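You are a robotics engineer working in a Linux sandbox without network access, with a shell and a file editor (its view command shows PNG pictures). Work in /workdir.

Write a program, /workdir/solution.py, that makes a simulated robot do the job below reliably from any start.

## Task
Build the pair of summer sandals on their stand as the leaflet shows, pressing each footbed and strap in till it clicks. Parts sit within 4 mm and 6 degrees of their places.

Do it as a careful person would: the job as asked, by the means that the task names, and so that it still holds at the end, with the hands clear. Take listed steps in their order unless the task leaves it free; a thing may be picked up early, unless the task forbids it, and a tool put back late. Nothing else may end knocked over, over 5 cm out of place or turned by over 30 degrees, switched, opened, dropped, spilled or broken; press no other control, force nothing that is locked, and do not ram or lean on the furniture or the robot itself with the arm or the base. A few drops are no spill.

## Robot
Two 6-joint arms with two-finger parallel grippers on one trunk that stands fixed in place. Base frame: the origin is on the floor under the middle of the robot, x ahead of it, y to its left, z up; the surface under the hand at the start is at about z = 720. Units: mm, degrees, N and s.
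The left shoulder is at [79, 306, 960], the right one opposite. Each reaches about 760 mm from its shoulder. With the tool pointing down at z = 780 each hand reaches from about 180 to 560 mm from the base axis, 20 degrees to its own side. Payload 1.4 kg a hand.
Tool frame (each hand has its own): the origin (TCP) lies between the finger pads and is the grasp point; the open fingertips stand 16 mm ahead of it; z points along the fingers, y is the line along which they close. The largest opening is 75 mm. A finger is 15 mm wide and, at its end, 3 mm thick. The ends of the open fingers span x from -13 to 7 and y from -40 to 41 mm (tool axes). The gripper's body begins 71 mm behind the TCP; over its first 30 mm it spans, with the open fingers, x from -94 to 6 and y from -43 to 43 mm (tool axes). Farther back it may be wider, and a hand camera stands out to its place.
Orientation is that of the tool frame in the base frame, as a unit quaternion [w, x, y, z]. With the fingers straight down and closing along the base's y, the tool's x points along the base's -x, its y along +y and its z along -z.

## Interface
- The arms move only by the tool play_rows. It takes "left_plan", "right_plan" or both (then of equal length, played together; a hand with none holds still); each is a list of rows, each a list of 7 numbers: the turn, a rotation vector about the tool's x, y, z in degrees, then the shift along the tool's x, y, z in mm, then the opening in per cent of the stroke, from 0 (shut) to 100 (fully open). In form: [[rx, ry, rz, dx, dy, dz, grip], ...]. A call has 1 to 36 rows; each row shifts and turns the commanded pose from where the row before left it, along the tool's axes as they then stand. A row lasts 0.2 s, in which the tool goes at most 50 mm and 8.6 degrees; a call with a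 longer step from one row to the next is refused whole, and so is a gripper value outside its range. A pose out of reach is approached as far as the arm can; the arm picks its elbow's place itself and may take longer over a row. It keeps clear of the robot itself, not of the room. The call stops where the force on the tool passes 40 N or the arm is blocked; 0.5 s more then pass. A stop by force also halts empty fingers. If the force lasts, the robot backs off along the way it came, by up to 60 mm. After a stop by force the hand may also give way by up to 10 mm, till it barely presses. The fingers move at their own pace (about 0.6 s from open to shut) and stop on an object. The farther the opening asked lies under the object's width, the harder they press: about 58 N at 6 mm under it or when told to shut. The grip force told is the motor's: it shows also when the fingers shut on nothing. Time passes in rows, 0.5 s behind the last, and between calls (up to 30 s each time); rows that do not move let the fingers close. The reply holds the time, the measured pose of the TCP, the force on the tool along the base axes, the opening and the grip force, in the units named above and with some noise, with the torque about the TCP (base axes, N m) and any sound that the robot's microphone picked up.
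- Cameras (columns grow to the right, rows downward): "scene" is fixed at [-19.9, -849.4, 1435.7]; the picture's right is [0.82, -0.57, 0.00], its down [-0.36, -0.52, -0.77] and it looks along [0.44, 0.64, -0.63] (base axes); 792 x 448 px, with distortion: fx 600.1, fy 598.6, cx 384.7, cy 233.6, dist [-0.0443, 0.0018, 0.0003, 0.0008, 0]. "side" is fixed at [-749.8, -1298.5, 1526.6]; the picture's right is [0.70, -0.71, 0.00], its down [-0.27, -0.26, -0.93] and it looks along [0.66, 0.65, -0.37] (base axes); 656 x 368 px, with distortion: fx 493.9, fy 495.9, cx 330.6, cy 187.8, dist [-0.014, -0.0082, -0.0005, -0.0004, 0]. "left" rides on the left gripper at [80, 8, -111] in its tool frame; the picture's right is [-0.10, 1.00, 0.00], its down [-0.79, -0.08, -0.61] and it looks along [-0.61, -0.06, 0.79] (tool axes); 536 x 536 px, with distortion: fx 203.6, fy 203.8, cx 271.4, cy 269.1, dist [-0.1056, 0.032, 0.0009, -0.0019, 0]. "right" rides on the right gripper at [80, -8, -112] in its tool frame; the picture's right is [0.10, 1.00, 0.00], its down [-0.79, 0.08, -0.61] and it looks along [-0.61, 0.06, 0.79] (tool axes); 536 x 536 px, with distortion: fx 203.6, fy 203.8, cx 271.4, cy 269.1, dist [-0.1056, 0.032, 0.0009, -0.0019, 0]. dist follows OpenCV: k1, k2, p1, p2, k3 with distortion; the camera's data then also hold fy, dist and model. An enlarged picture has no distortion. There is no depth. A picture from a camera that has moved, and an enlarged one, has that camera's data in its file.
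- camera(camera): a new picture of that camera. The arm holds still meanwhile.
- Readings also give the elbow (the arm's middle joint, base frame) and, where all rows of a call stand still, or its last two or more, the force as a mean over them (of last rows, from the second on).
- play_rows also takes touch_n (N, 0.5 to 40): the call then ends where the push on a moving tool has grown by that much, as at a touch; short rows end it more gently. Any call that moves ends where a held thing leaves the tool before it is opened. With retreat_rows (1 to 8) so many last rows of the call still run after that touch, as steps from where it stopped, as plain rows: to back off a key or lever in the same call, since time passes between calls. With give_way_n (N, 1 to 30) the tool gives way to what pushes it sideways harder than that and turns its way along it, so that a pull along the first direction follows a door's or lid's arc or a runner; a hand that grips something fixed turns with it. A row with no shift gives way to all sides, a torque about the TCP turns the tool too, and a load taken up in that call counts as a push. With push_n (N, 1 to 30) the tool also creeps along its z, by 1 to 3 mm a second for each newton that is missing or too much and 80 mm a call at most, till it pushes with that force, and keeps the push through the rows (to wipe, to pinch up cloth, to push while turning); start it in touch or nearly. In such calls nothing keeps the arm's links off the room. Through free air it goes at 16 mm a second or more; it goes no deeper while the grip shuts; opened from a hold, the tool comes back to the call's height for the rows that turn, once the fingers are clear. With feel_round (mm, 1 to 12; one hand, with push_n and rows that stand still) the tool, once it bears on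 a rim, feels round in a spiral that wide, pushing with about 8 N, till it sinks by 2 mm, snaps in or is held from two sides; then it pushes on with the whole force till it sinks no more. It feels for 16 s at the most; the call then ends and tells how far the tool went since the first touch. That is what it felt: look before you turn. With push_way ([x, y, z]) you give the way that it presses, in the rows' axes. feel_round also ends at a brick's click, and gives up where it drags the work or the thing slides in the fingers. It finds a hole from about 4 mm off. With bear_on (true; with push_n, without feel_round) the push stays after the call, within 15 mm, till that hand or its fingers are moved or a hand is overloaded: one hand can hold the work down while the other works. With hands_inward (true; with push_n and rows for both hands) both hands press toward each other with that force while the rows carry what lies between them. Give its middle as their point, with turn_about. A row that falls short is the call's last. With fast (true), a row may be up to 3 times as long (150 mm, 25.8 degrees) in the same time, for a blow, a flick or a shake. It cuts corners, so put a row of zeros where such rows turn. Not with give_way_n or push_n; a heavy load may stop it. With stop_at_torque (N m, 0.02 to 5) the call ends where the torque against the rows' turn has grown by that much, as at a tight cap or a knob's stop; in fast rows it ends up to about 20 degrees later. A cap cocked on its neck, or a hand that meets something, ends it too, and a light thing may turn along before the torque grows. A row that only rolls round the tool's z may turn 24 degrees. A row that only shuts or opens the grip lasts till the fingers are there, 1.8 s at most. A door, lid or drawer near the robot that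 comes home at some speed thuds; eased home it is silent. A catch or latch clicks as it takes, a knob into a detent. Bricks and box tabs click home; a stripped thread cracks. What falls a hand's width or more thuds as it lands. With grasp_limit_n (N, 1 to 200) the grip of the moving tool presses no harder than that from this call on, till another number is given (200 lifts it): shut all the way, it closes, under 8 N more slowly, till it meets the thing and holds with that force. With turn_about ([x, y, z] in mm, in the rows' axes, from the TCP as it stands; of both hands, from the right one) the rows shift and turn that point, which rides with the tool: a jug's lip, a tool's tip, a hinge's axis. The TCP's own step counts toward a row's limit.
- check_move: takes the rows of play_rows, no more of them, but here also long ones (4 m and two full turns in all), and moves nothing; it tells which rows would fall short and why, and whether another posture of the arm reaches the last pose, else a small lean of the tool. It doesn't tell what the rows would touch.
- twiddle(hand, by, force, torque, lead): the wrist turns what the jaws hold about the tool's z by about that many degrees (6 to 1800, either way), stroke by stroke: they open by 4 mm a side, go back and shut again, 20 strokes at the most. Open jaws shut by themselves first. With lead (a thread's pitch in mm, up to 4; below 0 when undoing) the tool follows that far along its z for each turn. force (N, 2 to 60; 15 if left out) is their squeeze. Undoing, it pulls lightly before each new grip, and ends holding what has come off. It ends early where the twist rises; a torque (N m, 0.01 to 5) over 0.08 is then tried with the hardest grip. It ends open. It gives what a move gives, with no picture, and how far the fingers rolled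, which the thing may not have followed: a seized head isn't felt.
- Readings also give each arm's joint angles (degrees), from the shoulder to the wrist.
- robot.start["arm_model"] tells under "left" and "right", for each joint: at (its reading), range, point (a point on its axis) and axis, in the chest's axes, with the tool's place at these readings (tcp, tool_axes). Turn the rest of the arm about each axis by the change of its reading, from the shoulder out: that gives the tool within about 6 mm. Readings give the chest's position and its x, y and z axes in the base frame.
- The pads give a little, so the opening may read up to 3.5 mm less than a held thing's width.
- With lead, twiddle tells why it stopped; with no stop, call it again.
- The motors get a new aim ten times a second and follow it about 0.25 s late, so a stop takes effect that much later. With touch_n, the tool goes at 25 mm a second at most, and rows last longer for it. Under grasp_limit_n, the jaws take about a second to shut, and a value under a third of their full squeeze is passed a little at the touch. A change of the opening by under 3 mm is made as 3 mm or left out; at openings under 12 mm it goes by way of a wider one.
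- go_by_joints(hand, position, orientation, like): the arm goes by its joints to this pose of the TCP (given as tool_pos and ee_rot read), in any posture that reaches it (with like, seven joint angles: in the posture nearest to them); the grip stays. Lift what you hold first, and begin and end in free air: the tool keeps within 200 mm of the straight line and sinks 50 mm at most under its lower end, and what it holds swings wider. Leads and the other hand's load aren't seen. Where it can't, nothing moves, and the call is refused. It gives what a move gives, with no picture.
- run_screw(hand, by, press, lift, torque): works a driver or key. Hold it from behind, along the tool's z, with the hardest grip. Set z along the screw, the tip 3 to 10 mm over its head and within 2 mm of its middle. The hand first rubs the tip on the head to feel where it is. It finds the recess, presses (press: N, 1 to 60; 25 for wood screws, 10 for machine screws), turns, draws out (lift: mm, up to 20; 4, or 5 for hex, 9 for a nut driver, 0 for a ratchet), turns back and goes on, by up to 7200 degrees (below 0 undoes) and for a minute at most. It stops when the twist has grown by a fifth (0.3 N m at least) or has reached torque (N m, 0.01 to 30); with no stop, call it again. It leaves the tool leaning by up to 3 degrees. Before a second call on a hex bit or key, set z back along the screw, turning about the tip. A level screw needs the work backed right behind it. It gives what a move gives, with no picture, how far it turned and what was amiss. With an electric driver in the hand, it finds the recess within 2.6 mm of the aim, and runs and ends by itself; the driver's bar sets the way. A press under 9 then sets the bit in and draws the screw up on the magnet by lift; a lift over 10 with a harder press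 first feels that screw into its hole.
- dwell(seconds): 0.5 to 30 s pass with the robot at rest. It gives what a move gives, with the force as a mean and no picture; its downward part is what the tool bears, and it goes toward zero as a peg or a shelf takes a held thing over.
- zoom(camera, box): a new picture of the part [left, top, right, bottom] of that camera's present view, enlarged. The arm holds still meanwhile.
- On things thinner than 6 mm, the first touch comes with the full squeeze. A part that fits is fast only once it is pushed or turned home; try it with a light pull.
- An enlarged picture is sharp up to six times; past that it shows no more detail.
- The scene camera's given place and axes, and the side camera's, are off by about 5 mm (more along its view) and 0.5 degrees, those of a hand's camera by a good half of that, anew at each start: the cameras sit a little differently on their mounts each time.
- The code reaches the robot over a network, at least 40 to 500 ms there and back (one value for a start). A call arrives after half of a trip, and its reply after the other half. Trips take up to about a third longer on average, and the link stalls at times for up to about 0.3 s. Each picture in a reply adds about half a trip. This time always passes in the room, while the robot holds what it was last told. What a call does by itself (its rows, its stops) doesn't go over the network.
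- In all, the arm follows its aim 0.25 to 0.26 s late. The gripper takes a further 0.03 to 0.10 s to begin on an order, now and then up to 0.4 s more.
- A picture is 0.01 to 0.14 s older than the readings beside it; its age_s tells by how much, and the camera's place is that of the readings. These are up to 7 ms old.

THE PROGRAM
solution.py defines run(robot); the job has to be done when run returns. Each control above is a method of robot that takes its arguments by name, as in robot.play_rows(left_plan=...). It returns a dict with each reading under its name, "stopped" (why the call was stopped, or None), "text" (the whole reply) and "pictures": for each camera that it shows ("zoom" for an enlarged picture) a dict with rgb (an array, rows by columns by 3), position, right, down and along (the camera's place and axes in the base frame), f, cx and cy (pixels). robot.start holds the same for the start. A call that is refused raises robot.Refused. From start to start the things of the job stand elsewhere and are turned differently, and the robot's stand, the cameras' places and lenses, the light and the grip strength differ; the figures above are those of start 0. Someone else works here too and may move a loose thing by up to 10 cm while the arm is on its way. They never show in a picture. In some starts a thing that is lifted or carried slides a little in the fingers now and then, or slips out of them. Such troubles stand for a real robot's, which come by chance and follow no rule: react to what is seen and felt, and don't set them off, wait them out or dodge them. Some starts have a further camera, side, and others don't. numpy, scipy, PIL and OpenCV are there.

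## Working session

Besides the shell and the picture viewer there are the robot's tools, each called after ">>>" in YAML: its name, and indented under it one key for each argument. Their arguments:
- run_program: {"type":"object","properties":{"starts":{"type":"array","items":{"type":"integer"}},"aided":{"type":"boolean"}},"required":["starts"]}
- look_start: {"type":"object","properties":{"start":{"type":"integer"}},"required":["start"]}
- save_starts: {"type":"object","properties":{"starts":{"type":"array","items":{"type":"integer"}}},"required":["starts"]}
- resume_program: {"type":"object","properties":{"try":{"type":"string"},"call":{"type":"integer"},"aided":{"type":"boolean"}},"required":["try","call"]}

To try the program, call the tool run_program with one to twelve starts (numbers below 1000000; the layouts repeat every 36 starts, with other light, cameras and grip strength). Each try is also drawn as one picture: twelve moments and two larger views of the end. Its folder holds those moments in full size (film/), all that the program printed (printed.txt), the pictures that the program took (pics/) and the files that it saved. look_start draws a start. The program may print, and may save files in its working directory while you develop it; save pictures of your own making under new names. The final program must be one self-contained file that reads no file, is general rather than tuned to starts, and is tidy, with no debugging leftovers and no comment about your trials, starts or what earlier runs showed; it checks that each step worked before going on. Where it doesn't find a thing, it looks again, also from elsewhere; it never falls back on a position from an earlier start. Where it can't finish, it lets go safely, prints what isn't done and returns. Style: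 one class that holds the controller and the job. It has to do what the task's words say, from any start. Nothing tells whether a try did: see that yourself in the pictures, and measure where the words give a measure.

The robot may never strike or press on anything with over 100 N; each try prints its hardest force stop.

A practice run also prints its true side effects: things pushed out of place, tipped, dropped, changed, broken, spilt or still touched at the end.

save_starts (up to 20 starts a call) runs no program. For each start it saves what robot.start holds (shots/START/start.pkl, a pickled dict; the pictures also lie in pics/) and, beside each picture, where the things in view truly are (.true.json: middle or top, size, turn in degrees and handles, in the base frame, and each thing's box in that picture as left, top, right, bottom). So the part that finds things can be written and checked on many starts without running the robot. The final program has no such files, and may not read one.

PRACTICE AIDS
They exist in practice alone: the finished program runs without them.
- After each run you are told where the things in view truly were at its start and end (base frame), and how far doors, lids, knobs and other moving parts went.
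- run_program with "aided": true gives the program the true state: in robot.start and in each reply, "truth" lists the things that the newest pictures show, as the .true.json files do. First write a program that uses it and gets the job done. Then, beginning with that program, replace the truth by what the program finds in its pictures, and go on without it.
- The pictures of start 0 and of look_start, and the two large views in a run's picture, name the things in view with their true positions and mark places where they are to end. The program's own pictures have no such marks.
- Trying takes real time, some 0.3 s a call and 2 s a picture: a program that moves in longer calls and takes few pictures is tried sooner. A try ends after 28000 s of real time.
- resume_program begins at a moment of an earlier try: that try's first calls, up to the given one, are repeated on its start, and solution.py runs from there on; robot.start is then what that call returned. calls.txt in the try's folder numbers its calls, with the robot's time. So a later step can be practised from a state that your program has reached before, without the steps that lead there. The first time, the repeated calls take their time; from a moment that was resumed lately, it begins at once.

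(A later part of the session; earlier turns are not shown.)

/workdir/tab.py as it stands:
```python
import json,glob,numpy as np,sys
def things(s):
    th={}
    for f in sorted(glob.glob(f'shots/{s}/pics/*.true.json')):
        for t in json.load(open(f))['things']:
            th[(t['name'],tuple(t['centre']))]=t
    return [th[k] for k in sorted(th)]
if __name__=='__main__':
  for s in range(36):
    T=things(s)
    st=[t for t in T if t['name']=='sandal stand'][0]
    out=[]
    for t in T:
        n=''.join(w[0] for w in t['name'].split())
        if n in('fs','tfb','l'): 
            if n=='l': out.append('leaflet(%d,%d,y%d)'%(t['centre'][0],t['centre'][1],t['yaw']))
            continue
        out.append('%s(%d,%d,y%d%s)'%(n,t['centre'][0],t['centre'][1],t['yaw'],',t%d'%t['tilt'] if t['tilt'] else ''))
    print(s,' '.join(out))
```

View /tmp/a.png

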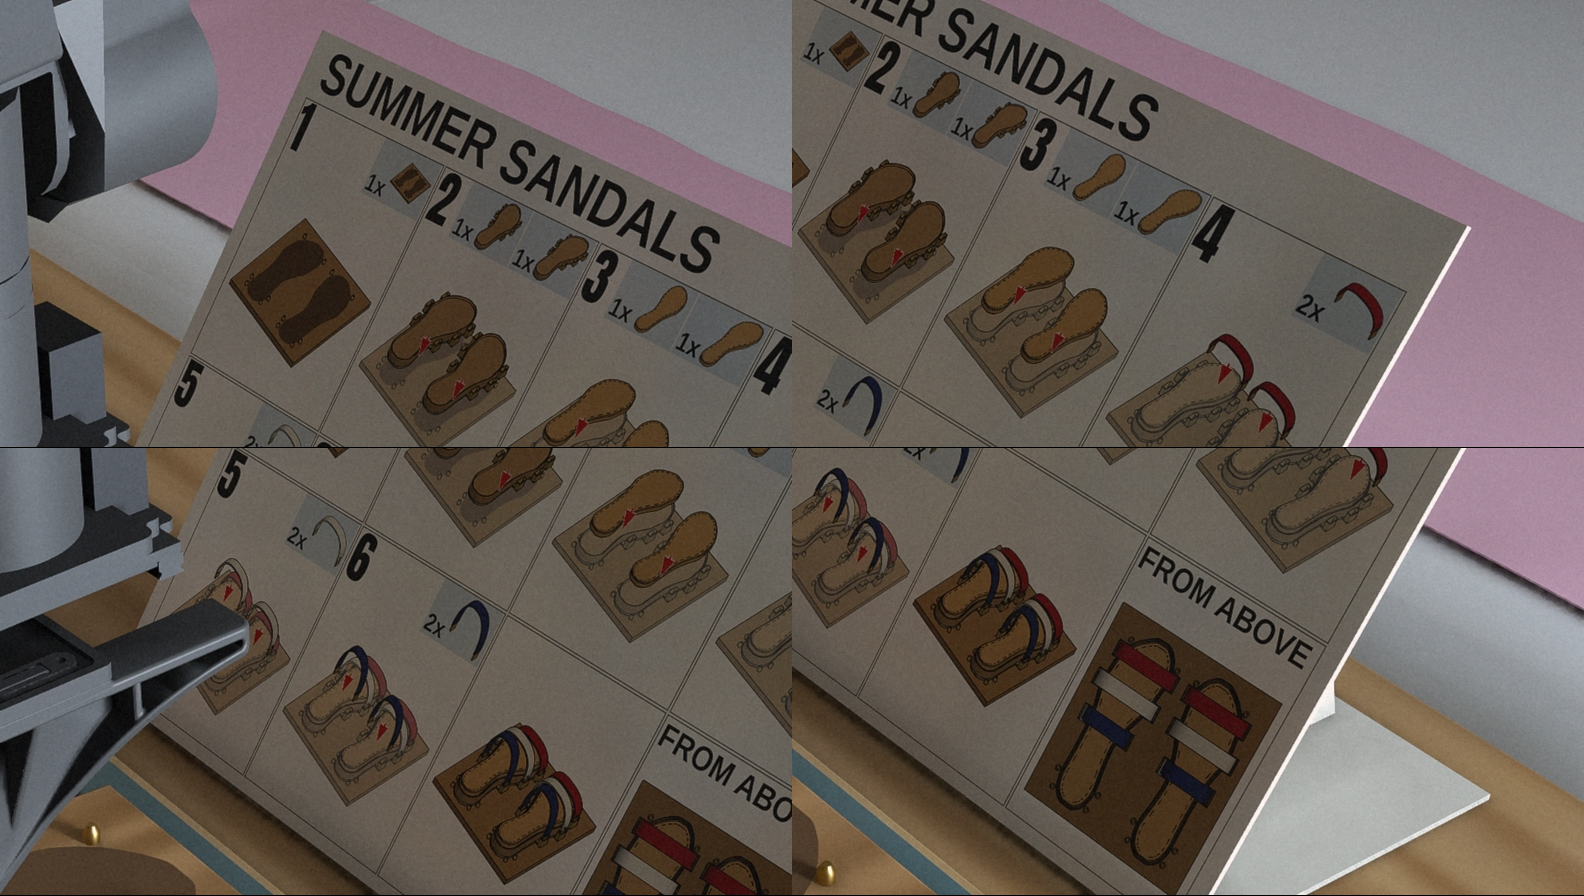

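View /tmp/b.png

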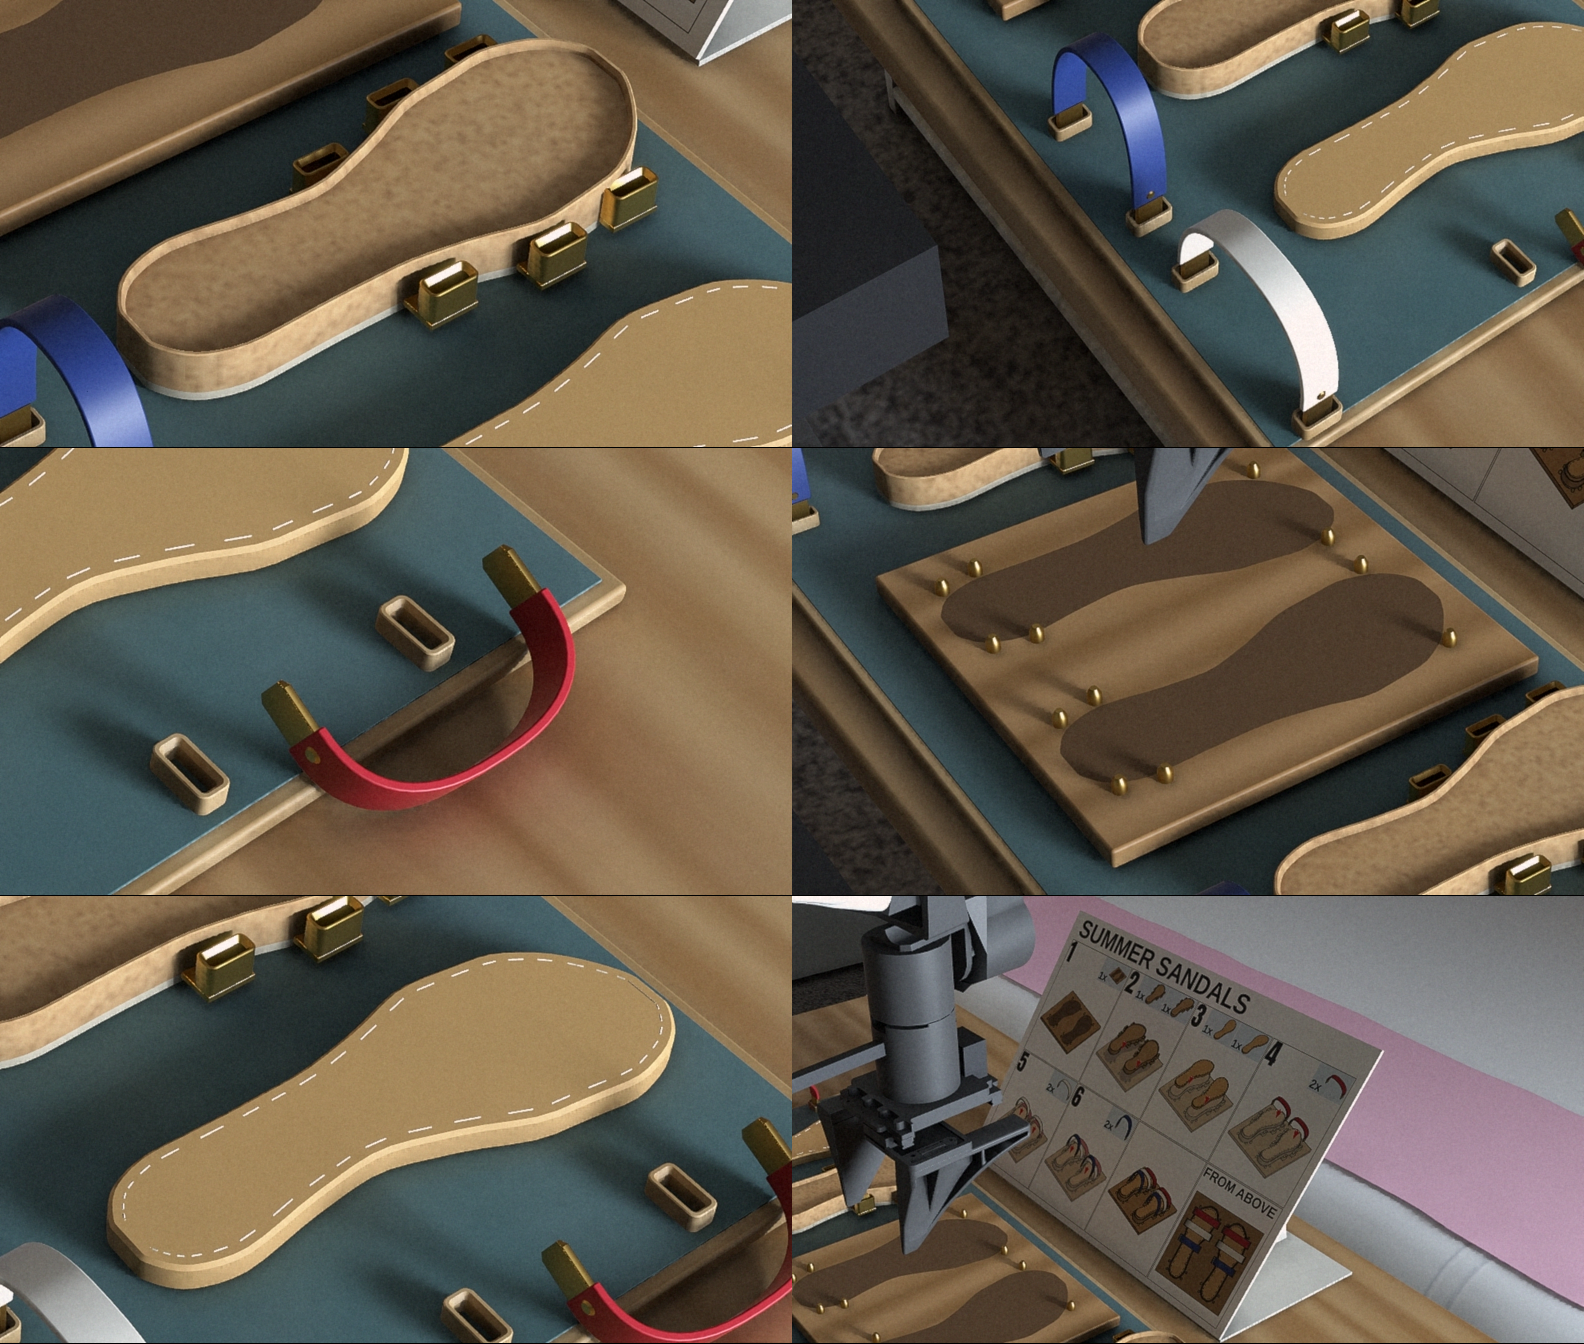

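View /tmp/c.png

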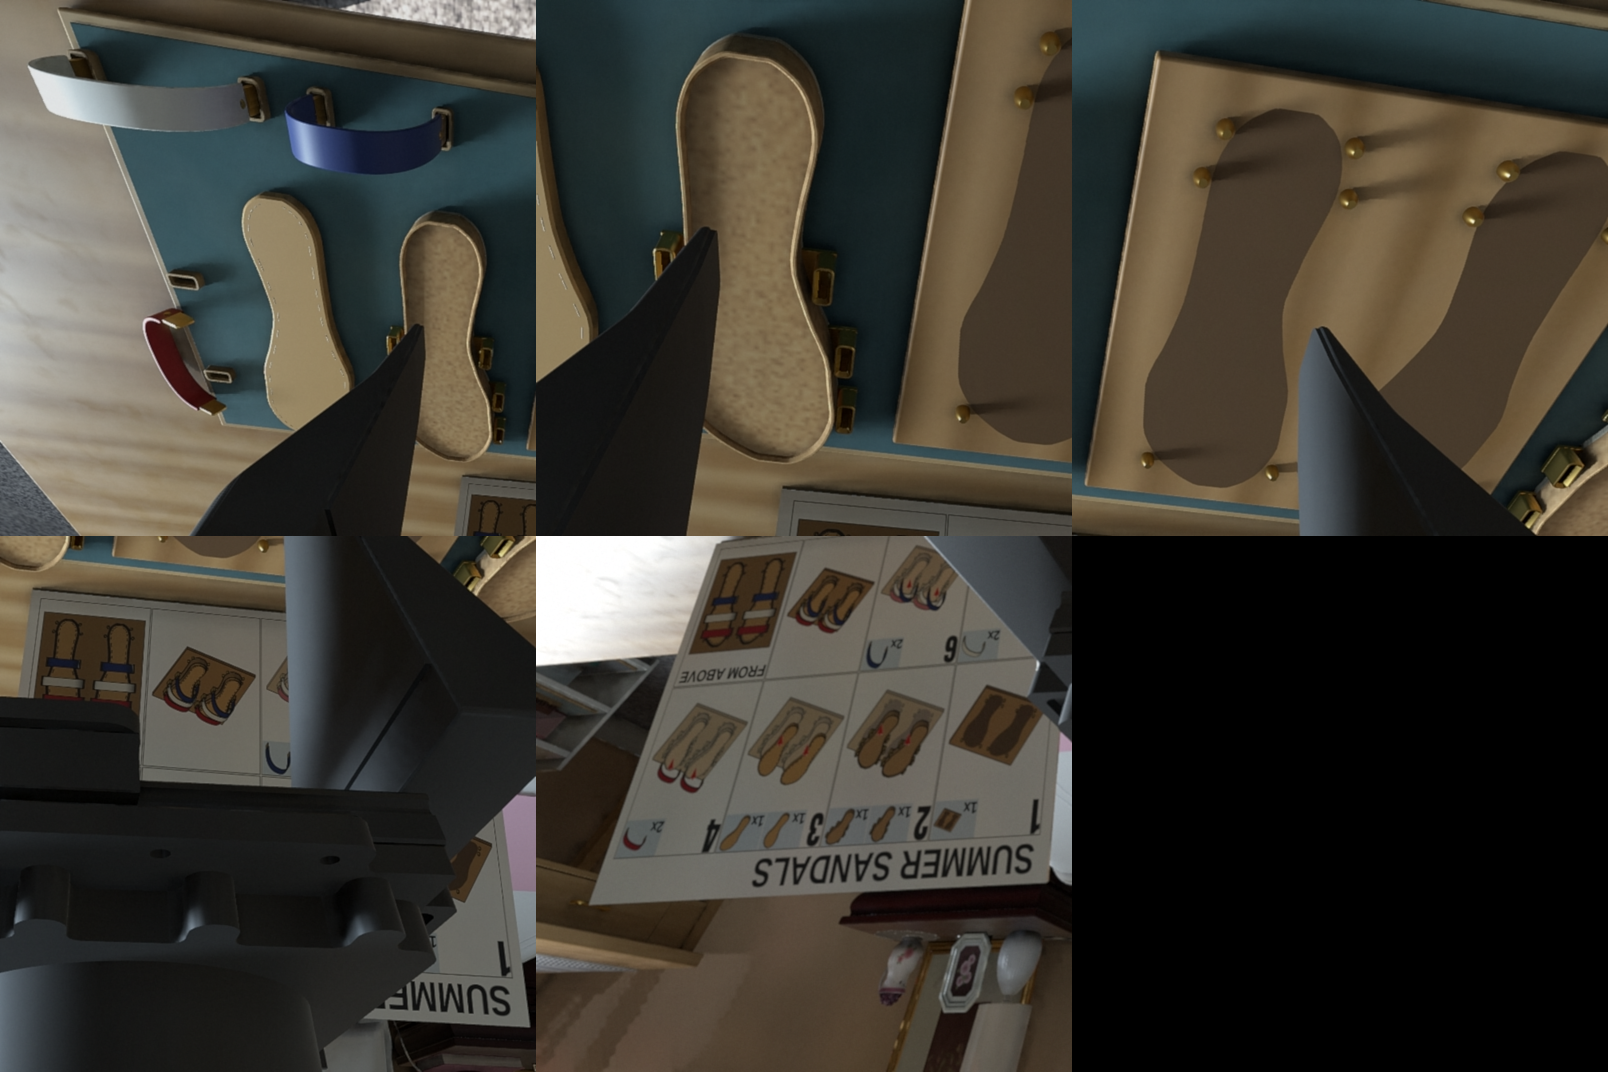

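```bash
cd /workdir; mkdir -p dev
python3 -c "
import pickle,numpy as np
from scipy.spatial.transform import Rotation as R
S=[pickle.load(open(f'shots/{s}/start.pkl','rb')) for s in range(36)]
def fk(m,q):
    T=np.eye(4)
    for a,p,ax,qq in zip(m['at'],m['point'],m['axis'],q):
        ax=np.array(ax,float)
        if not ax.any(): continue
        r=R.from_rotvec(ax/np.linalg.norm(ax)*np.radians(qq-a)).as_matrix()
        E=np.eye(4);E[:3,:3]=r;E[:3,3]=np.array(p)-r@p
        T=T@E
    M=np.eye(4);M[:3,:3]=np.array(m['tool_axes']).T;M[:3,3]=m['tcp']
    return T@M
np.set_printoptions(precision=2,suppress=True,linewidth=150)
for h in('left','right'):
  for s in range(0,36,6):
    T=fk(S[0]['arm_model'][h],S[s]['arm_model'][h]['at'])
    print(h,s,T[:3,3]+[0,0,960]-S[s][h+'_tool_pos'],S[s][h+'_joint angles'])
  m=S[0]['arm_model'][h]
  q=[0,0,0,90,90,90,0]
  T=np.eye(4)
  for a,p,ax,qq in zip(m['at'],m['point'],m['axis'],q):
        ax=np.array(ax,float)
        if not ax.any(): continue
        print(T[:3,:3]@p+T[:3,3],T[:3,:3]@ax)
        r=R.from_rotvec(ax/np.linalg.norm(ax)*np.radians(qq-a)).as_matrix()
        E=np.eye(4);E[:3,:3]=r;E[:3,3]=np.array(p)-r@p
        T=T@E
  print(fk(m,q))
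for s in range(0,36,5):
  for h in('left','right'):
    p=S[s]['pictures'][h];q=S[s][h+'_ee_rot'];r=R.from_quat([*q[1:],q[0]]).as_matrix()
    print(s,h,r.T@(p['position']-S[s][h+'_tool_pos']),r.T@p['right'],r.T@p['along'],p['f'],p['fy'],p['cx'],p['cy'],p['dist'])
"

```

```text
left 0 [0. 0. 0.] [-18.3, 6.1, 0.0, 100.6, 73.5, 90.7, -18.3]
left 6 [-0.01  0.01  0.1 ] [-27.1, 25.2, 0.0, 80.8, 73.5, 90.7, -27.0]
left 12 [ 0.04 -0.05  0.19] [-16.9, 6.2, 0.0, 99.9, 74.0, 90.5, -16.9]
left 18 [ 0.   -0.03 -0.08] [32.4, 18.2, 0.0, 90.6, 71.1, 89.7, 32.3]
left 24 [-0.02  0.16  0.  ] [-26.8, 25.9, 0.0, 79.8, 73.8, 90.6, -26.7]
left 30 [-0.16  0.11  0.03] [-29.2, 25.4, 0.0, 80.6, 73.5, 90.6, -29.2]
[ 60.  300.  -40.9] [ 0.  0. -1.]
[ 80.02 300.02  -0.  ] [-0.  1.  0.]
[ 79.94 300.   264.  ] [-0.  1.  0.]
[324.94 299.99 324.05] [-0.  1. -0.]
[364.5  299.97 250.  ] [1. 0. 0.]
[324.98 300.02 214.74] [-0. -0.  1.]
[[ -1.    -0.     0.   280.93]
 [ -0.     1.     0.   300.05]
 [ -0.     0.    -1.    83.71]
 [  0.     0.     0.     1.  ]]
right 0 [0.2 0.2 0.1] [10.9, 6.4, 0.0, 99.6, 74.2, 89.8, 11.0]
right 6 [0.04 0.05 0.2 ] [-44.2, 23.7, 0.0, 83.0, 72.8, 90.7, -44.2]
right 12 [ 0.02 -0.08 -0.11] [8.7, 3.5, 0.0, 96.7, 80.1, 89.9, 8.8]
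right 18 [ 0.2   0.09 -0.16] [-41.1, 24.1, 0.0, 82.7, 72.9, 90.5, -40.9]
right 24 [ 0.09 -0.14 -0.13] [-41.8, 3.5, 0.0, 94.9, 81.3, 90.6, -41.8]
right 30 [-0.03  0.07  0.03] [21.6, 21.7, 0.0, 85.9, 72.3, 89.7, 21.6]
[  60.  -300.   -40.9] [0. 0. 1.]
[  79.96 -299.99    0.  ] [0. 1. 0.]
[  80.01 -299.96  264.04] [ 0.  1. -0.]
[ 324.93 -300.03  324.04] [ 0.  1. -0.]
[ 364.51 -300.    249.97] [-1.  0. -0.]
[ 325.02 -300.07  214.74] [ 0. -0. -1.]
[[  -1.      0.      0.    281.04]
 [   0.      1.     -0.   -300.04]
 [  -0.     -0.     -1.     83.66]
 [   0.      0.      0.      1.  ]]
0 left [  78.96    7.9  -109.85] [-0.1  1.   0. ] [-0.61 -0.06  0.79] 203.6 203.8 271.4 269.1 [-0.11  0.03  0.   -0.    0.  ]
0 right [  79.93   -7.14 -110.8 ] [ 0.1  1.  -0. ] [-0.61  0.06  0.79] 203.6 203.8 271.4 269.1 [-0.11  0.03  0.   -0.    0.  ]
5 left [  79.2     7.76 -109.54] [-0.1  1.  -0. ] [-0.61 -0.06  0.79] 203.6 203.8 271.4 269.1 [-0.11  0.03  0.   -0.    0.  ]
5 right [  79.99   -7.02 -110.83] [ 0.1  1.  -0. ] [-0.61  0.06  0.79] 203.6 203.8 271.4 269.1 [-0.11  0.03  0.   -0.    0.  ]
10 left [  79.13    8.03 -109.72] [-0.1  1.   0. ] [-0.61 -0.06  0.79] 203.6 203.8 271.4 269.1 [-0.11  0.03  0.   -0.    0.  ]
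10 right [  80.15   -7.32 -110.17] [0.1 1.  0. ] [-0.61  0.06  0.79] 203.6 203.8 271.4 269.1 [-0.11  0.03  0.   -0.    0.  ]
15 left [  78.95    7.91 -109.71] [-0.1  1.   0. ] [-0.61 -0.06  0.79] 203.6 203.8 271.4 269.1 [-0.11  0.03  0.   -0.    0.  ]
15 right [  80.14   -7.26 -110.51] [0.1 1.  0. ] [-0.61  0.06  0.79] 203.6 203.8 271.4 269.1 [-0.11  0.03  0.   -0.    0.  ]
20 left [  78.9     8.07 -109.55] [-0.1  1.  -0. ] [-0.61 -0.06  0.79] 203.6 203.8 271.4 269.1 [-0.11  0.03  0.   -0.    0.  ]
20 right [  80.31   -7.24 -110.62] [ 0.1  1.  -0. ] [-0.61  0.06  0.79] 203.6 203.8 271.4 269.1 [-0.11  0.03  0.   -0.    0.  ]
25 left [  78.87    8.07 -109.77] [-0.1  1.   0. ] [-0.61 -0.06  0.79] 203.6 203.8 271.4 269.1 [-0.11  0.03  0.   -0.    0.  ]
25 right [  79.9    -7.25 -110.71] [0.1 1.  0. ] [-0.61  0.06  0.79] 203.6 203.8 271.4 269.1 [-0.11  0.03  0.   -0.    0.  ]
30 left [  78.96    7.82 -109.83] [-0.1  1.  -0. ] [-0.61 -0.06  0.79] 203.6 203.8 271.4 269.1 [-0.11  0.03  0.   -0.    0.  ]
30 right [  80.22   -7.24 -110.59] [0.1 1.  0. ] [-0.61  0.06  0.79] 203.6 203.8 271.4 269.1 [-0.11  0.03  0.   -0.    0.  ]
35 left [  78.93    7.87 -109.79] [-0.1  1.   0. ] [-0.61 -0.06  0.79] 203.6 203.8 271.4 269.1 [-0.11  0.03  0.   -0.    0.  ]
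35 right [  80.01   -7.32 -110.77] [0.1 1.  0. ] [-0.61  0.06  0.79] 203.6 203.8 271.4 269.1 [-0.11  0.03  0.   -0.    0.  ]
```

```bash
cd /workdir; cat > dev/kin.py <<'E'
import numpy as np
from scipy.spatial.transform import Rotation as Rot
np.set_printoptions(precision=2,suppress=True,linewidth=170)
def rot(v): return Rot.from_rotvec(np.radians(np.asarray(v,float))).as_matrix()
def rvec(R): return np.degrees(Rot.from_matrix(R).as_rotvec())
def pose(R=None,p=(0,0,0)):
    T=np.eye(4)
    if R is not None: T[:3,:3]=R
    T[:3,3]=p
    return T
def inv(T): return pose(T[:3,:3].T,-T[:3,:3].T@T[:3,3])
def apply(T,P): return np.asarray(P,float)@T[:3,:3].T+T[:3,3]
DOWN=np.diag([-1.,1,-1])
SIDE={'left':1,'right':-1}
LO=np.array([-148,-88,2,-88,2,-118.]);HI=np.array([173,118,175,88,178,118.])
def fk(h,q):
    s=SIDE[h]
    R1=rot([0,0,-s*q[0]]);R2=R1@rot([0,q[1],0]);R3=R2@rot([0,q[2]-90,0]);R4=R3@rot([0,q[3]-90,0])
    R5=R4@rot([s*(q[4]-90),0,0]);R6=R5@rot([0,0,s*q[5]])
    p=np.array([60,300*s,960.])+R1@[20,0,0]+R2@[0,0,264]+R3@[245,0,60]+R4@[0,0,-74]+R6@[-44,0,-166.3]
    return pose(R6@DOWN,p)
def ik(h,T):
    s=SIDE[h];T=np.asarray(T)
    x,z=T[...,:3,0],T[...,:3,2]
    W=T[...,:3,3]-44*x-166.3*z-[60,300*s,960.]
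    yaw=np.arctan2(W[...,1],W[...,0]);c,n=np.cos(yaw),np.sin(yaw)
    zr,zt,zu=z[...,0]*c+z[...,1]*n,-z[...,0]*n+z[...,1]*c,z[...,2]
    xr,xt,xu=x[...,0]*c+x[...,1]*n,-x[...,0]*n+x[...,1]*c,x[...,2]
    pitch=np.arctan2(-zr,-zu);sw=np.arcsin(np.clip(zt,-1,1))
    r=np.hypot(W[...,0],W[...,1])-20+74*np.sin(pitch);u=W[...,2]+74*np.cos(pitch)
    L1,L2=264,np.hypot(245,60)
    d=np.hypot(r,u);ce=(d*d-L1*L1-L2*L2)/(2*L1*L2)
    bend=np.arccos(np.clip(ce,-1,1))
    q2=np.arctan2(r,u)-np.arctan2(L2*np.sin(bend),L1+L2*np.cos(bend))
    q3=bend+np.arctan2(60,245)
    q4=pitch-q2-q3+np.pi
    ax=xr*np.cos(pitch)-xu*np.sin(pitch)
    ay=xt*np.cos(sw)+(xr*np.sin(pitch)+xu*np.cos(pitch))*np.sin(sw)
    roll=np.arctan2(-ay,-ax)
    q=np.degrees(np.stack([-s*yaw,q2,q3,(q4+np.pi)%(2*np.pi)-np.pi,np.pi/2+s*sw,s*roll],-1))
    return q,L1+L2-d
def tool(r,h):
    q=r[h+'_ee_rot'];return pose(Rot.from_quat([*q[1:],q[0]]).as_matrix(),r[h+'_tool_pos'])
def joints(r,h): return np.delete(np.array(r[h+'_joint angles'],float),2)
def quat(R):
    q=Rot.from_matrix(R).as_quat();return [float(q[3]),*map(float,q[:3])]
def rows(A,B,grip,step=40,turn=7):
    d=np.linalg.norm(B[:3,3]-A[:3,3]);w=rvec(A[:3,:3].T@B[:3,:3])
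    n=max(1,int(np.ceil(max(d/step,np.linalg.norm(w)/turn))))
    out=[];P=A
    for i in range(1,n+1):
        Q=pose(A[:3,:3]@rot(w*i/n),A[:3,3]+(B[:3,3]-A[:3,3])*i/n)
        D=inv(P)@Q;out.append([*map(float,rvec(D[:3,:3])),*map(float,D[:3,3]),grip]);P=Q
    return out
if __name__=='__main__':
    rng=np.random.default_rng(0)
    for h in SIDE:
        for i in range(3):
            q=rng.uniform([-60,0,30,-50,40,-100],[60,70,130,80,140,100]);print(q,ik(h,fk(h,q)))
    import pickle
    S=pickle.load(open('/workdir/shots/0/start.pkl','rb'))
    for h in SIDE: print(fk(h,joints(S,h))-tool(S,h))
E
python3 dev/kin.py
cat > solution.py <<'E'
import sys,os,time
sys.path.insert(0,'/workdir/dev')
from kin import *
def run(robot):
    print(os.getcwd(),os.cpu_count())
    h='right'
    r=robot.start
    C=tool(r,h)
    def rep(tag,r,C):
        T=tool(r,h);F=fk(h,joints(r,h))
        print(tag,'t',r['t'],'err',T[:3,3]-C[:3,3],rvec(T[:3,:3]@C[:3,:3].T),'dq',joints(r,h)-ik(h,C)[0],'F',r[h+'_ft_force'],r['stopped'],'fk',F[:3,3]-T[:3,3],list(r.get('pictures',{})))
    t0=time.time()
    for B in [pose(DOWN,[400,-300,900]),pose(DOWN,[500,-300,850]),pose(rot([0,-40,0])@DOWN,[560,-150,850]),pose(rot([0,-30,0])@DOWN,[450,-300,850])]:
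        r=robot.play_rows(right_plan=rows(C,B,100));C=B;rep('move',r,C)
        r=robot.play_rows(right_plan=[[0,0,0,0,0,0,100]]*2);rep('still',r,C)
        r=robot.dwell(seconds=2);rep('dwell',r,C)
    print(r['text'])
    for d in [(1,0,0)]*4+[(-1,0,0)]*6+[(0,1,0)]*4+[(0,-1,0)]*6+[(0,0,1)]*4+[(0,0,-1)]*6:
        B=C.copy();B[:3,3]+=d
        r=robot.play_rows(right_plan=rows(C,B,100));C=B;rep(str(d),r,C)
    C=pose(DOWN,[400,-300,900])
    r=robot.go_by_joints(hand=h,position=[400,-300,900],orientation=quat(DOWN));rep('joints',r,C)
    print(r['text'])
    r=robot.play_rows(right_plan=[[0,0,0,0,0,0,100]]*2);rep('still',r,C)
    print(robot.check_move(right_plan=[[0,0,0,-200,0,0,100]])['text'])
    print(time.time()-t0)
E
```

```text
[ 16.44  18.89  34.1  -47.85 121.33  82.55] (array([ 16.44,  18.89,  34.1 , -47.85, 121.33,  82.55]), np.float64(8.104090373299016))
[ 12.8   51.06  84.36  71.56 121.59 -99.45] (array([ 12.8 ,  51.06,  84.36,  71.56, 121.59, -99.45]), np.float64(94.86678269038987))
[ 42.89   2.35 102.97 -27.16 126.32   8.29] (array([ 42.89,   2.35, 102.97, -27.16, 126.32,   8.29]), np.float64(148.58597213770173))
[-24.03  29.59  32.83 -33.84 107.06  29.44] (array([-24.03,  29.59,  32.83, -33.84, 107.06,  29.44]), np.float64(7.129218493095891))
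[ 13.85  26.86 129.72  77.51 108.55  30.09] (array([ 13.85,  26.86, 129.72,  77.51, 108.55,  30.09]), np.float64(242.34090716373254))
[ 22.61  27.22  43.51  43.79  92.54 -37.95] (array([ 22.61,  27.22,  43.51,  43.79,  92.54, -37.95]), np.float64(17.289694737599064))
[[ 0.    0.   -0.   -0.04]
 [ 0.   -0.    0.    0.15]
 [ 0.    0.    0.    0.3 ]
 [ 0.    0.    0.    0.  ]]
[[-0.   -0.   -0.    0.3 ]
 [-0.   -0.    0.    0.1 ]
 [ 0.    0.    0.   -0.02]
 [ 0.    0.    0.    0.  ]]
```

>>> run_program:
  starts: [0]

```text
start 0: the program ran to its end; ended at 46 s after 45 calls; force stops 0; side effects: none; picture: runs/005_start0/film.png
truly, at the start (base frame, mm): sandal stand middle [443.0, -98.0, 740.0], turned -91.0 degrees; left cork platform middle [476.0, 112.0, 741.0], turned -91.0 degrees; right cork platform middle [470.0, -309.0, 741.0], turned -91.0 degrees; left footbed middle [469.0, -436.0, 735.0], turned -91.0 degrees; red toe strap middle [507.0, -540.0, 740.0], turned -1.0 degrees; white middle strap middle [369.0, 314.0, 739.0], turned -6.0 degrees; blue instep strap middle [300.0, -351.0, 773.0], turned -91.0 degrees; right footbed middle [478.0, 238.0, 735.0], turned -91.0 degrees; red toe strap middle [489.0, 319.0, 755.0], turned -1.0 degrees; white middle strap middle [298.0, -478.0, 763.0], turned -91.0 degrees; blue instep strap middle [307.0, 158.0, 773.0], turned -91.0 degrees; floral shorts middle [409.0, 469.0, 754.0], its own corners (two of the hem, then the upper outer ends) [[399.0, 423.0, 721.0], [528.0, 432.0, 721.0], [528.0, 536.0, 725.0], [379.0, 562.0, 722.0]], the middle of its top edge [485.0, 489.0, 721.0], 18% lying open; teal felt board middle [438.0, -98.0, 728.0], turned -91.0 degrees
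truly, at the end (base frame, mm): sandal stand middle [443.0, -98.0, 740.0], turned -91.0 degrees; left cork platform middle [476.0, 112.0, 741.0], turned -91.0 degrees; right cork platform middle [470.0, -309.0, 741.0], turned -91.0 degrees; left footbed middle [469.0, -436.0, 735.0], turned -91.0 degrees; red toe strap middle [507.0, -540.0, 740.0], turned -1.0 degrees; white middle strap middle [369.0, 314.0, 739.0], turned -6.0 degrees; blue instep strap middle [300.0, -351.0, 773.0], turned -91.0 degrees; right footbed middle [478.0, 238.0, 735.0], turned -91.0 degrees; red toe strap middle [489.0, 319.0, 755.0], turned -1.0 degrees; white middle strap middle [298.0, -478.0, 763.0], turned -91.0 degrees; blue instep strap middle [307.0, 158.0, 773.0], turned -91.0 degrees; floral shorts middle [409.0, 469.0, 754.0], its own corners (two of the hem, then the upper outer ends) [[399.0, 423.0, 721.0], [528.0, 432.0, 721.0], [528.0, 536.0, 725.0], [379.0, 562.0, 722.0]], the middle of its top edge [485.0, 489.0, 721.0], 18% lying open; teal felt board middle [438.0, -98.0, 728.0], turned -91.0 degrees; leaflet middle [737.0, -87.0, 853.0], turned -90.0 degrees
7 -0.25  0.17  0.19] F [1.2, -0.9, -0.7] None fk [-0.11  0.25 -0.  ] []
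(0, 0, 1) t 38.6 err [-0.7  0.3 -3.3] [-0.11  0.34 -0.03] dq [ 0.13  0.39  0.28 -0.38  0.17  0.09] F [-0.9, 0.7, 0.0] None fk [-0.32  0.2  -0.15] []
(0, 0, 1) t 39.4 err [-0.6  0.3 -2.6] [-0.11  0.2  -0.03] dq [ 0.13  0.31  0.19 -0.2   0.17  0.09] F [-0.1, 0.1, -0.7] None fk [-0.38  0.2  -0.1 ] []
(0, 0, -1) t 40.2 err [-0.5  0.5 -1.6] [-0.11  0.2  -0.03] dq [0.13 0.19 0.08 0.02 0.17 0.09] F [0.8, -0.3, -0.7] None fk [-0.48 -0.   -0.1 ] []
(0, 0, -1) t 41.0 err [-0.4  0.2 -0.6] [-0.11  0.2  -0.03] dq [ 0.13  0.08 -0.03  0.15  0.17  0.09] F [0.1, -1.0, 0.3] None fk [-0.17  0.29  0.04] []
(0, 0, -1) t 41.8 err [-0.3  0.1  0.6] [-0.11  0.09 -0.03] dq [ 0.03 -0.04 -0.04  0.18  0.07  0.09] F [-0.6, -1.1, -0.2] None fk [-0.1   0.01 -0.39] []
(0, 0, -1) t 42.6 err [0.  0.6 1.2] [-0.14 -0.13  0.08] dq [ 0.13 -0.16 -0.05  0.21  0.17  0.09] F [0.1, -0.4, -0.9] None fk [-0.23 -0.11 -0.22] []
(0, 0, -1) t 43.4 err [0.9 0.5 2.3] [-0.14 -0.27  0.08] dq [ 0.13 -0.28 -0.15  0.23  0.17  0.09] F [0.0, -0.9, -0.6] None fk [-0.33 -0.01 -0.03] []
(0, 0, -1) t 44.2 err [0.9 0.5 2.2] [-0.14 -0.27  0.08] dq [ 0.13 -0.3  -0.16  0.16  0.17  0.09] F [-0.2, 0.4, 0.2] None fk [ 0.05 -0.01  0.34] []
joints t 45.3 err [-2.1 -0.9  0.3] [-0.11  0.23  0.  ] dq [-0.1  -0.35  0.4   0.05  0.1  -0.1 ] F [-2.2, 0.3, -0.5] None fk [ 0.17 -0.06  0.3 ] []
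t: 45.3
left_tool_pos: [299.4, 395.8, 969.3]
left_ee_rot: [-0.003, 0.0, 1.0, 0.005]
left_ft_force: [-0.2, 0.8, 0.0]
left_moment: [-0.02, 0.01, -0.04]
left_opening: 75.0
left_grasp_force: 0.2
left_joint angles: [-18.3, 6.1, 0.0, 100.6, 73.5, 90.7, -18.3]
left_elbow: [106.0, 315.2, 1222.1]
right_tool_pos: [397.9, -300.9, 900.3]
right_ee_rot: [-0.002, 0.0, 1.0, -0.001]
right_ft_force: [-2.2, 0.3, -0.5]
right_moment: [0.0, -0.03, 0.02]
right_opening: 75.0
right_grasp_force: 0.1
right_joint angles: [-0.1, 26.2, 0.0, 90.4, 63.5, 90.1, -0.1]
right_elbow: [197.1, -300.0, 1197.0]
chest position: [-0.1, 0.1, 960.0]
chest axes: [[1.0, 0.0, 0.0], [0.0, 1.0, 0.0], [0.0, 0.0, 1.0]]
still t 46.3 err [-0.8 -0.6  1.2] [-0.11 -0.11  0.11] dq [ 0.   -0.25  0.2   0.05  0.1  -0.1 ] F [-0.8, -0.5, -0.5] None fk [-0.2   0.23 -0.45] []
right hand would fall short: row 1 (row 1: joint 4 at its end (1 is at the shoulder); short by 86.0 mm and 0.0 degrees; no clear posture reaches the last pose from here; it does with the tool turned by [21.0, -21.0, 0.0] degrees about the base axes)
32.45782947540283
```

```bash
cd /workdir; cat $(ls -d runs/* | tail -1)/printed.txt
```

```text
/workdir/runs/005_start0 2
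move t 1.4 err [-2.6  2.   1.1] [ 0.    0.34 -0.23] dq [ 0.3  -0.25  0.2   0.45  0.    0.5 ] F [-0.7, 0.2, 0.7] None fk [-0.08  0.15 -0.04] []
still t 2.5 err [-2.2  1.2  1.2] [ 0.    0.34 -0.23] dq [ 0.2  -0.25  0.2   0.45  0.    0.4 ] F [-1.0, -0.1, 1.1] None fk [-0.48  0.28 -0.14] []
dwell t 5.1 err [-2.2  1.2  1.2] [ 0.    0.34 -0.23] dq [ 0.2  -0.25  0.1   0.45  0.    0.4 ] F [-1.6, 0.7, -0.1] None fk [0.04 0.29 0.21] []
move t 6.2 err [-0.2  1.1  1.8] [ 0.    0.   -0.23] dq [ 0.1  -0.11 -0.07  0.28  0.    0.3 ] F [-3.4, 1.9, -0.1] None fk [-0.44 -0.1  -0.52] []
still t 7.2 err [0.3 1.2 1.9] [ 0.   -0.11 -0.23] dq [ 0.1  -0.21 -0.07  0.18  0.    0.3 ] F [-1.6, 1.1, -0.1] None fk [-0.33 -0.2   0.04] []
dwell t 9.8 err [0.3 1.1 1.9] [ 0.   -0.11 -0.23] dq [ 0.1  -0.21 -0.17  0.18  0.    0.3 ] F [-1.3, -0.8, -0.4] None fk [ 0.13 -0.1   0.4 ] []
move t 11.6 err [-0.8  1.3 -2.7] [-0.01  0.27  0.36] dq [ 0.14  0.25  0.04 -0.13 -0.31 -0.17] F [0.2, -0.4, 0.3] None fk [-0.01  0.53  0.39] []
still t 12.6 err [-0.7  0.8 -2.7] [-0.01  0.27  0.36] dq [ 0.04  0.25  0.04 -0.03 -0.31 -0.27] F [0.6, 0.5, 0.0] None fk [-0.2  -0.04  0.19] []
dwell t 15.2 err [-0.7  0.8 -2.7] [-0.01  0.27  0.36] dq [ 0.04  0.25  0.04 -0.03 -0.31 -0.27] F [0.6, 0.7, 1.2] None fk [-0.2  -0.04  0.19] []
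move t 16.8 err [ 2.6 -0.1 -0.3] [-0.02 -0.13 -0.36] dq [ 0.    0.46 -0.53 -0.02  0.2   0.3 ] F [2.1, 0.0, -0.8] None fk [-0.   -0.25  0.14] []
still t 17.8 err [ 2.6 -0.3 -0.5] [-0.02 -0.02 -0.36] dq [ 0.    0.46 -0.53 -0.02  0.2   0.3 ] F [-0.2, 0.2, 0.0] None fk [-0.   -0.05  0.34] []
dwell t 20.4 err [ 2.6 -0.3 -0.5] [-0.02 -0.02 -0.36] dq [ 0.    0.46 -0.53 -0.02  0.2   0.3 ] F [0.3, 0.0, -0.1] None fk [-0.   -0.05  0.34] []
t: 20.4
left_tool_pos: [299.4, 395.8, 969.3]
left_ee_rot: [-0.003, 0.0, 1.0, 0.005]
left_ft_force: [0.0, 0.3, 0.0]
left_mean force: [0.06, 0.15, 0.04]
left_moment: [-0.02, 0.03, 0.01]
left_opening: 75.0
left_grasp_force: 0.2
left_joint angles: [-18.3, 6.1, 0.0, 100.6, 73.5, 90.7, -18.3]
left_elbow: [106.0, 315.2, 1222.1]
right_tool_pos: [452.6, -300.3, 849.5]
right_ee_rot: [0.259, 0.003, 0.966, -0.001]
right_ft_force: [0.3, 0.0, -0.1]
right_mean force: [0.64, 0.06, -0.24]
right_moment: [0.02, -0.01, -0.02]
right_opening: 75.0
right_grasp_force: 0.0
right_joint angles: [0.0, 16.7, 0.0, 118.9, 14.3, 90.2, 0.3]
right_elbow: [156.0, -300.2, 1213.1]
chest position: [-0.1, 0.1, 960.0]
chest axes: [[1.0, 0.0, 0.0], [0.0, 1.0, 0.0], [0.0, 0.0, 1.0]]
(1, 0, 0) t 21.2 err [ 1.6  0.3 -0.5] [-0.05 -0.13 -0.25] dq [ 0.1   0.26 -0.28 -0.09  0.2   0.3 ] F [2.2, 0.3, 0.5] None fk [-0.    0.04  0.34] []
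(1, 0, 0) t 22.0 err [-0.2 -0.3 -1. ] [-0.05 -0.02 -0.25] dq [ 0.    0.07  0.08 -0.16  0.2   0.3 ] F [-0.6, 0.1, 0.5] None fk [ 0.16 -0.05  0.32] []
(1, 0, 0) t 22.8 err [-0.4 -0.5 -0.5] [-0.05 -0.02 -0.25] dq [ 0.   -0.02  0.24 -0.22  0.2   0.1 ] F [-0.2, 0.1, -0.3] None fk [-0.2  -0.   -0.31] []
(1, 0, 0) t 23.6 err [-0.3 -0.2 -0.2] [-0.05 -0.13 -0.25] dq [ 0.   -0.11  0.2  -0.29  0.2   0.2 ] F [-0.3, -0.9, 0.7] None fk [ 0.41 -0.23  0.29] []
(-1, 0, 0) t 24.4 err [ 0.7 -0.3 -0.1] [-0.05 -0.16 -0.25] dq [ 0.    0.08 -0.06 -0.22  0.2   0.2 ] F [1.0, 0.2, -0.3] None fk [ 0.41 -0.13  0.19] []
(-1, 0, 0) t 25.1 err [ 0.9 -0.2 -0.6] [-0.08 -0.02 -0.14] dq [ 0.1   0.27 -0.12 -0.16  0.2   0.2 ] F [0.5, 0.7, -0.4] None fk [-0.06  0.46 -0.35] []
(-1, 0, 0) t 25.9 err [ 1.1  0.3 -0.5] [-0.08 -0.02 -0.14] dq [ 0.1   0.26 -0.18 -0.09  0.2   0.2 ] F [2.3, 0.2, -1.0] None fk [-0.14 -0.04 -0.18] []
(-1, 0, 0) t 26.7 err [-0.2 -0.4 -1.5] [-0.08  0.2  -0.14] dq [ 0.    0.26 -0.03 -0.02  0.2   0.1 ] F [-0.6, 0.0, -0.8] None fk [ 0.01 -0.1   0.05] []
(-1, 0, 0) t 27.5 err [ 0.4 -1.  -1.2] [-0.05  0.09 -0.25] dq [-0.1   0.35 -0.19 -0.06  0.2   0.1 ] F [0.7, 0.8, -1.7] None fk [ 0.37 -0.18  0.02] []
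(-1, 0, 0) t 28.3 err [ 0.5 -0.1 -1.7] [-0.08  0.2  -0.14] dq [ 0.1   0.44 -0.25  0.01  0.2   0.1 ] F [0.7, 0.3, 0.6] None fk [0.19 0.27 0.14] []
(0, 1, 0) t 29.1 err [ 0.  -1.  -1.4] [-0.11  0.2  -0.03] dq [-0.07  0.24 -0.15  0.01  0.12 -0.04] F [0.1, 0.1, 0.5] None fk [0.44 0.17 0.61] []
(0, 1, 0) t 29.9 err [ 0.1 -0.7 -1.2] [-0.14  0.2   0.08] dq [-0.03  0.34 -0.15  0.01  0.03 -0.09] F [1.4, -0.4, 0.6] None fk [ 0.14  0.31 -0.23] []
(0, 1, 0) t 30.7 err [-0.1  0.  -1.4] [-0.14  0.2   0.08] dq [-0.    0.24 -0.04  0.01 -0.05 -0.13] F [0.0, 0.4, -0.5] None fk [-0.11  0.03  0.1 ] []
(0, 1, 0) t 31.5 err [ 0.1  0.5 -1.4] [-0.03  0.2   0.11] dq [ 0.03  0.23 -0.04  0.   -0.03 -0.08] F [-0.8, -0.5, 0.5] None fk [-0.32 -0.25  0.1 ] []
(0, -1, 0) t 32.3 err [-0.6  0.4 -1.5] [0.   0.34 0.  ] dq [ 0.1   0.24 -0.04  0.01  0.05  0.07] F [0.4, -0.1, -0.7] None fk [0.39 0.17 0.2 ] []
(0, -1, 0) t 33.1 err [-0.6  1.2 -1.6] [0.   0.34 0.  ] dq [ 0.17  0.24 -0.05  0.01  0.13  0.21] F [0.8, -0.3, 0.2] None fk [ 0.39 -0.3   0.3 ] []
(0, -1, 0) t 33.9 err [-0.8  1.3 -1.8] [0.   0.34 0.  ] dq [0.23 0.24 0.05 0.01 0.12 0.26] F [0.4, -0.5, -0.9] None fk [-0.04  0.13 -0.02] []
(0, -1, 0) t 34.6 err [-0.5  0.6 -1.3] [-0.11  0.2  -0.03] dq [0.1  0.14 0.05 0.01 0.1  0.1 ] F [0.6, 0.1, 0.4] None fk [-0.14 -0.14  0.12] []
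(0, -1, 0) t 35.4 err [-0.6  0.4 -1. ] [-0.08  0.2  -0.14] dq [0.17 0.14 0.05 0.01 0.18 0.14] F [-0.6, 0.3, 0.3] None fk [-0.04  0.31 -0.18] []
(0, -1, 0) t 36.2 err [-0.5  0.2 -1.2] [-0.08  0.2  -0.14] dq [0.13 0.14 0.05 0.01 0.17 0.09] F [0.1, 0.5, 0.2] None fk [-0.14  0.29  0.02] []
(0, 0, 1) t 37.0 err [-0.7  0.1 -2.3] [-0.08  0.2  -0.14] dq [ 0.03  0.26  0.16 -0.22  0.17  0.09] F [-0.2, -0.5, -0.5] None fk [ 0.06 -0.28  0.12] []
(0, 0, 1) t 37.8 err [-0.5  1.  -2.3] [-0.11  0.2  -0.03] dq [ 0.23  0.28  0.17 -0.25  0.17  0.19] F [1.2, -0.9, -0.7] None fk [-0.11  0.25 -0.  ] []
(0, 0, 1) t 38.6 err [-0.7  0.3 -3.3] [-0.11  0.34 -0.03] dq [ 0.13  0.39  0.28 -0.38  0.17  0.09] F [-0.9, 0.7, 0.0] None fk [-0.32  0.2  -0.15] []
(0, 0, 1) t 39.4 err [-0.6  0.3 -2.6] [-0.11  0.2  -0.03] dq [ 0.13  0.31  0.19 -0.2   0.17  0.09] F [-0.1, 0.1, -0.7] None fk [-0.38  0.2  -0.1 ] []
(0, 0, -1) t 40.2 err [-0.5  0.5 -1.6] [-0.11  0.2  -0.03] dq [0.13 0.19 0.08 0.02 0.17 0.09] F [0.8, -0.3, -0.7] None fk [-0.48 -0.   -0.1 ] []
(0, 0, -1) t 41.0 err [-0.4  0.2 -0.6] [-0.11  0.2  -0.03] dq [ 0.13  0.08 -0.03  0.15  0.17  0.09] F [0.1, -1.0, 0.3] None fk [-0.17  0.29  0.04] []
(0, 0, -1) t 41.8 err [-0.3  0.1  0.6] [-0.11  0.09 -0.03] dq [ 0.03 -0.04 -0.04  0.18  0.07  0.09] F [-0.6, -1.1, -0.2] None fk [-0.1   0.01 -0.39] []
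(0, 0, -1) t 42.6 err [0.  0.6 1.2] [-0.14 -0.13  0.08] dq [ 0.13 -0.16 -0.05  0.21  0.17  0.09] F [0.1, -0.4, -0.9] None fk [-0.23 -0.11 -0.22] []
(0, 0, -1) t 43.4 err [0.9 0.5 2.3] [-0.14 -0.27  0.08] dq [ 0.13 -0.28 -0.15  0.23  0.17  0.09] F [0.0, -0.9, -0.6] None fk [-0.33 -0.01 -0.03] []
(0, 0, -1) t 44.2 err [0.9 0.5 2.2] [-0.14 -0.27  0.08] dq [ 0.13 -0.3  -0.16  0.16  0.17  0.09] F [-0.2, 0.4, 0.2] None fk [ 0.05 -0.01  0.34] []
joints t 45.3 err [-2.1 -0.9  0.3] [-0.11  0.23  0.  ] dq [-0.1  -0.35  0.4   0.05  0.1  -0.1 ] F [-2.2, 0.3, -0.5] None fk [ 0.17 -0.06  0.3 ] []
t: 45.3
left_tool_pos: [299.4, 395.8, 969.3]
left_ee_rot: [-0.003, 0.0, 1.0, 0.005]
left_ft_force: [-0.2, 0.8, 0.0]
left_moment: [-0.02, 0.01, -0.04]
left_opening: 75.0
left_grasp_force: 0.2
left_joint angles: [-18.3, 6.1, 0.0, 100.6, 73.5, 90.7, -18.3]
left_elbow: [106.0, 315.2, 1222.1]
right_tool_pos: [397.9, -300.9, 900.3]
right_ee_rot: [-0.002, 0.0, 1.0, -0.001]
right_ft_force: [-2.2, 0.3, -0.5]
right_moment: [0.0, -0.03, 0.02]
right_opening: 75.0
right_grasp_force: 0.1
right_joint angles: [-0.1, 26.2, 0.0, 90.4, 63.5, 90.1, -0.1]
right_elbow: [197.1, -300.0, 1197.0]
chest position: [-0.1, 0.1, 960.0]
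chest axes: [[1.0, 0.0, 0.0], [0.0, 1.0, 0.0], [0.0, 0.0, 1.0]]
still t 46.3 err [-0.8 -0.6  1.2] [-0.11 -0.11  0.11] dq [ 0.   -0.25  0.2   0.05  0.1  -0.1 ] F [-0.8, -0.5, -0.5] None fk [-0.2   0.23 -0.45] []
right hand would fall short: row 1 (row 1: joint 4 at its end (1 is at the shoulder); short by 86.0 mm and 0.0 degrees; no clear posture reaches the last pose from here; it does with the tool turned by [21.0, -21.0, 0.0] degrees about the base axes)
32.45782947540283
```

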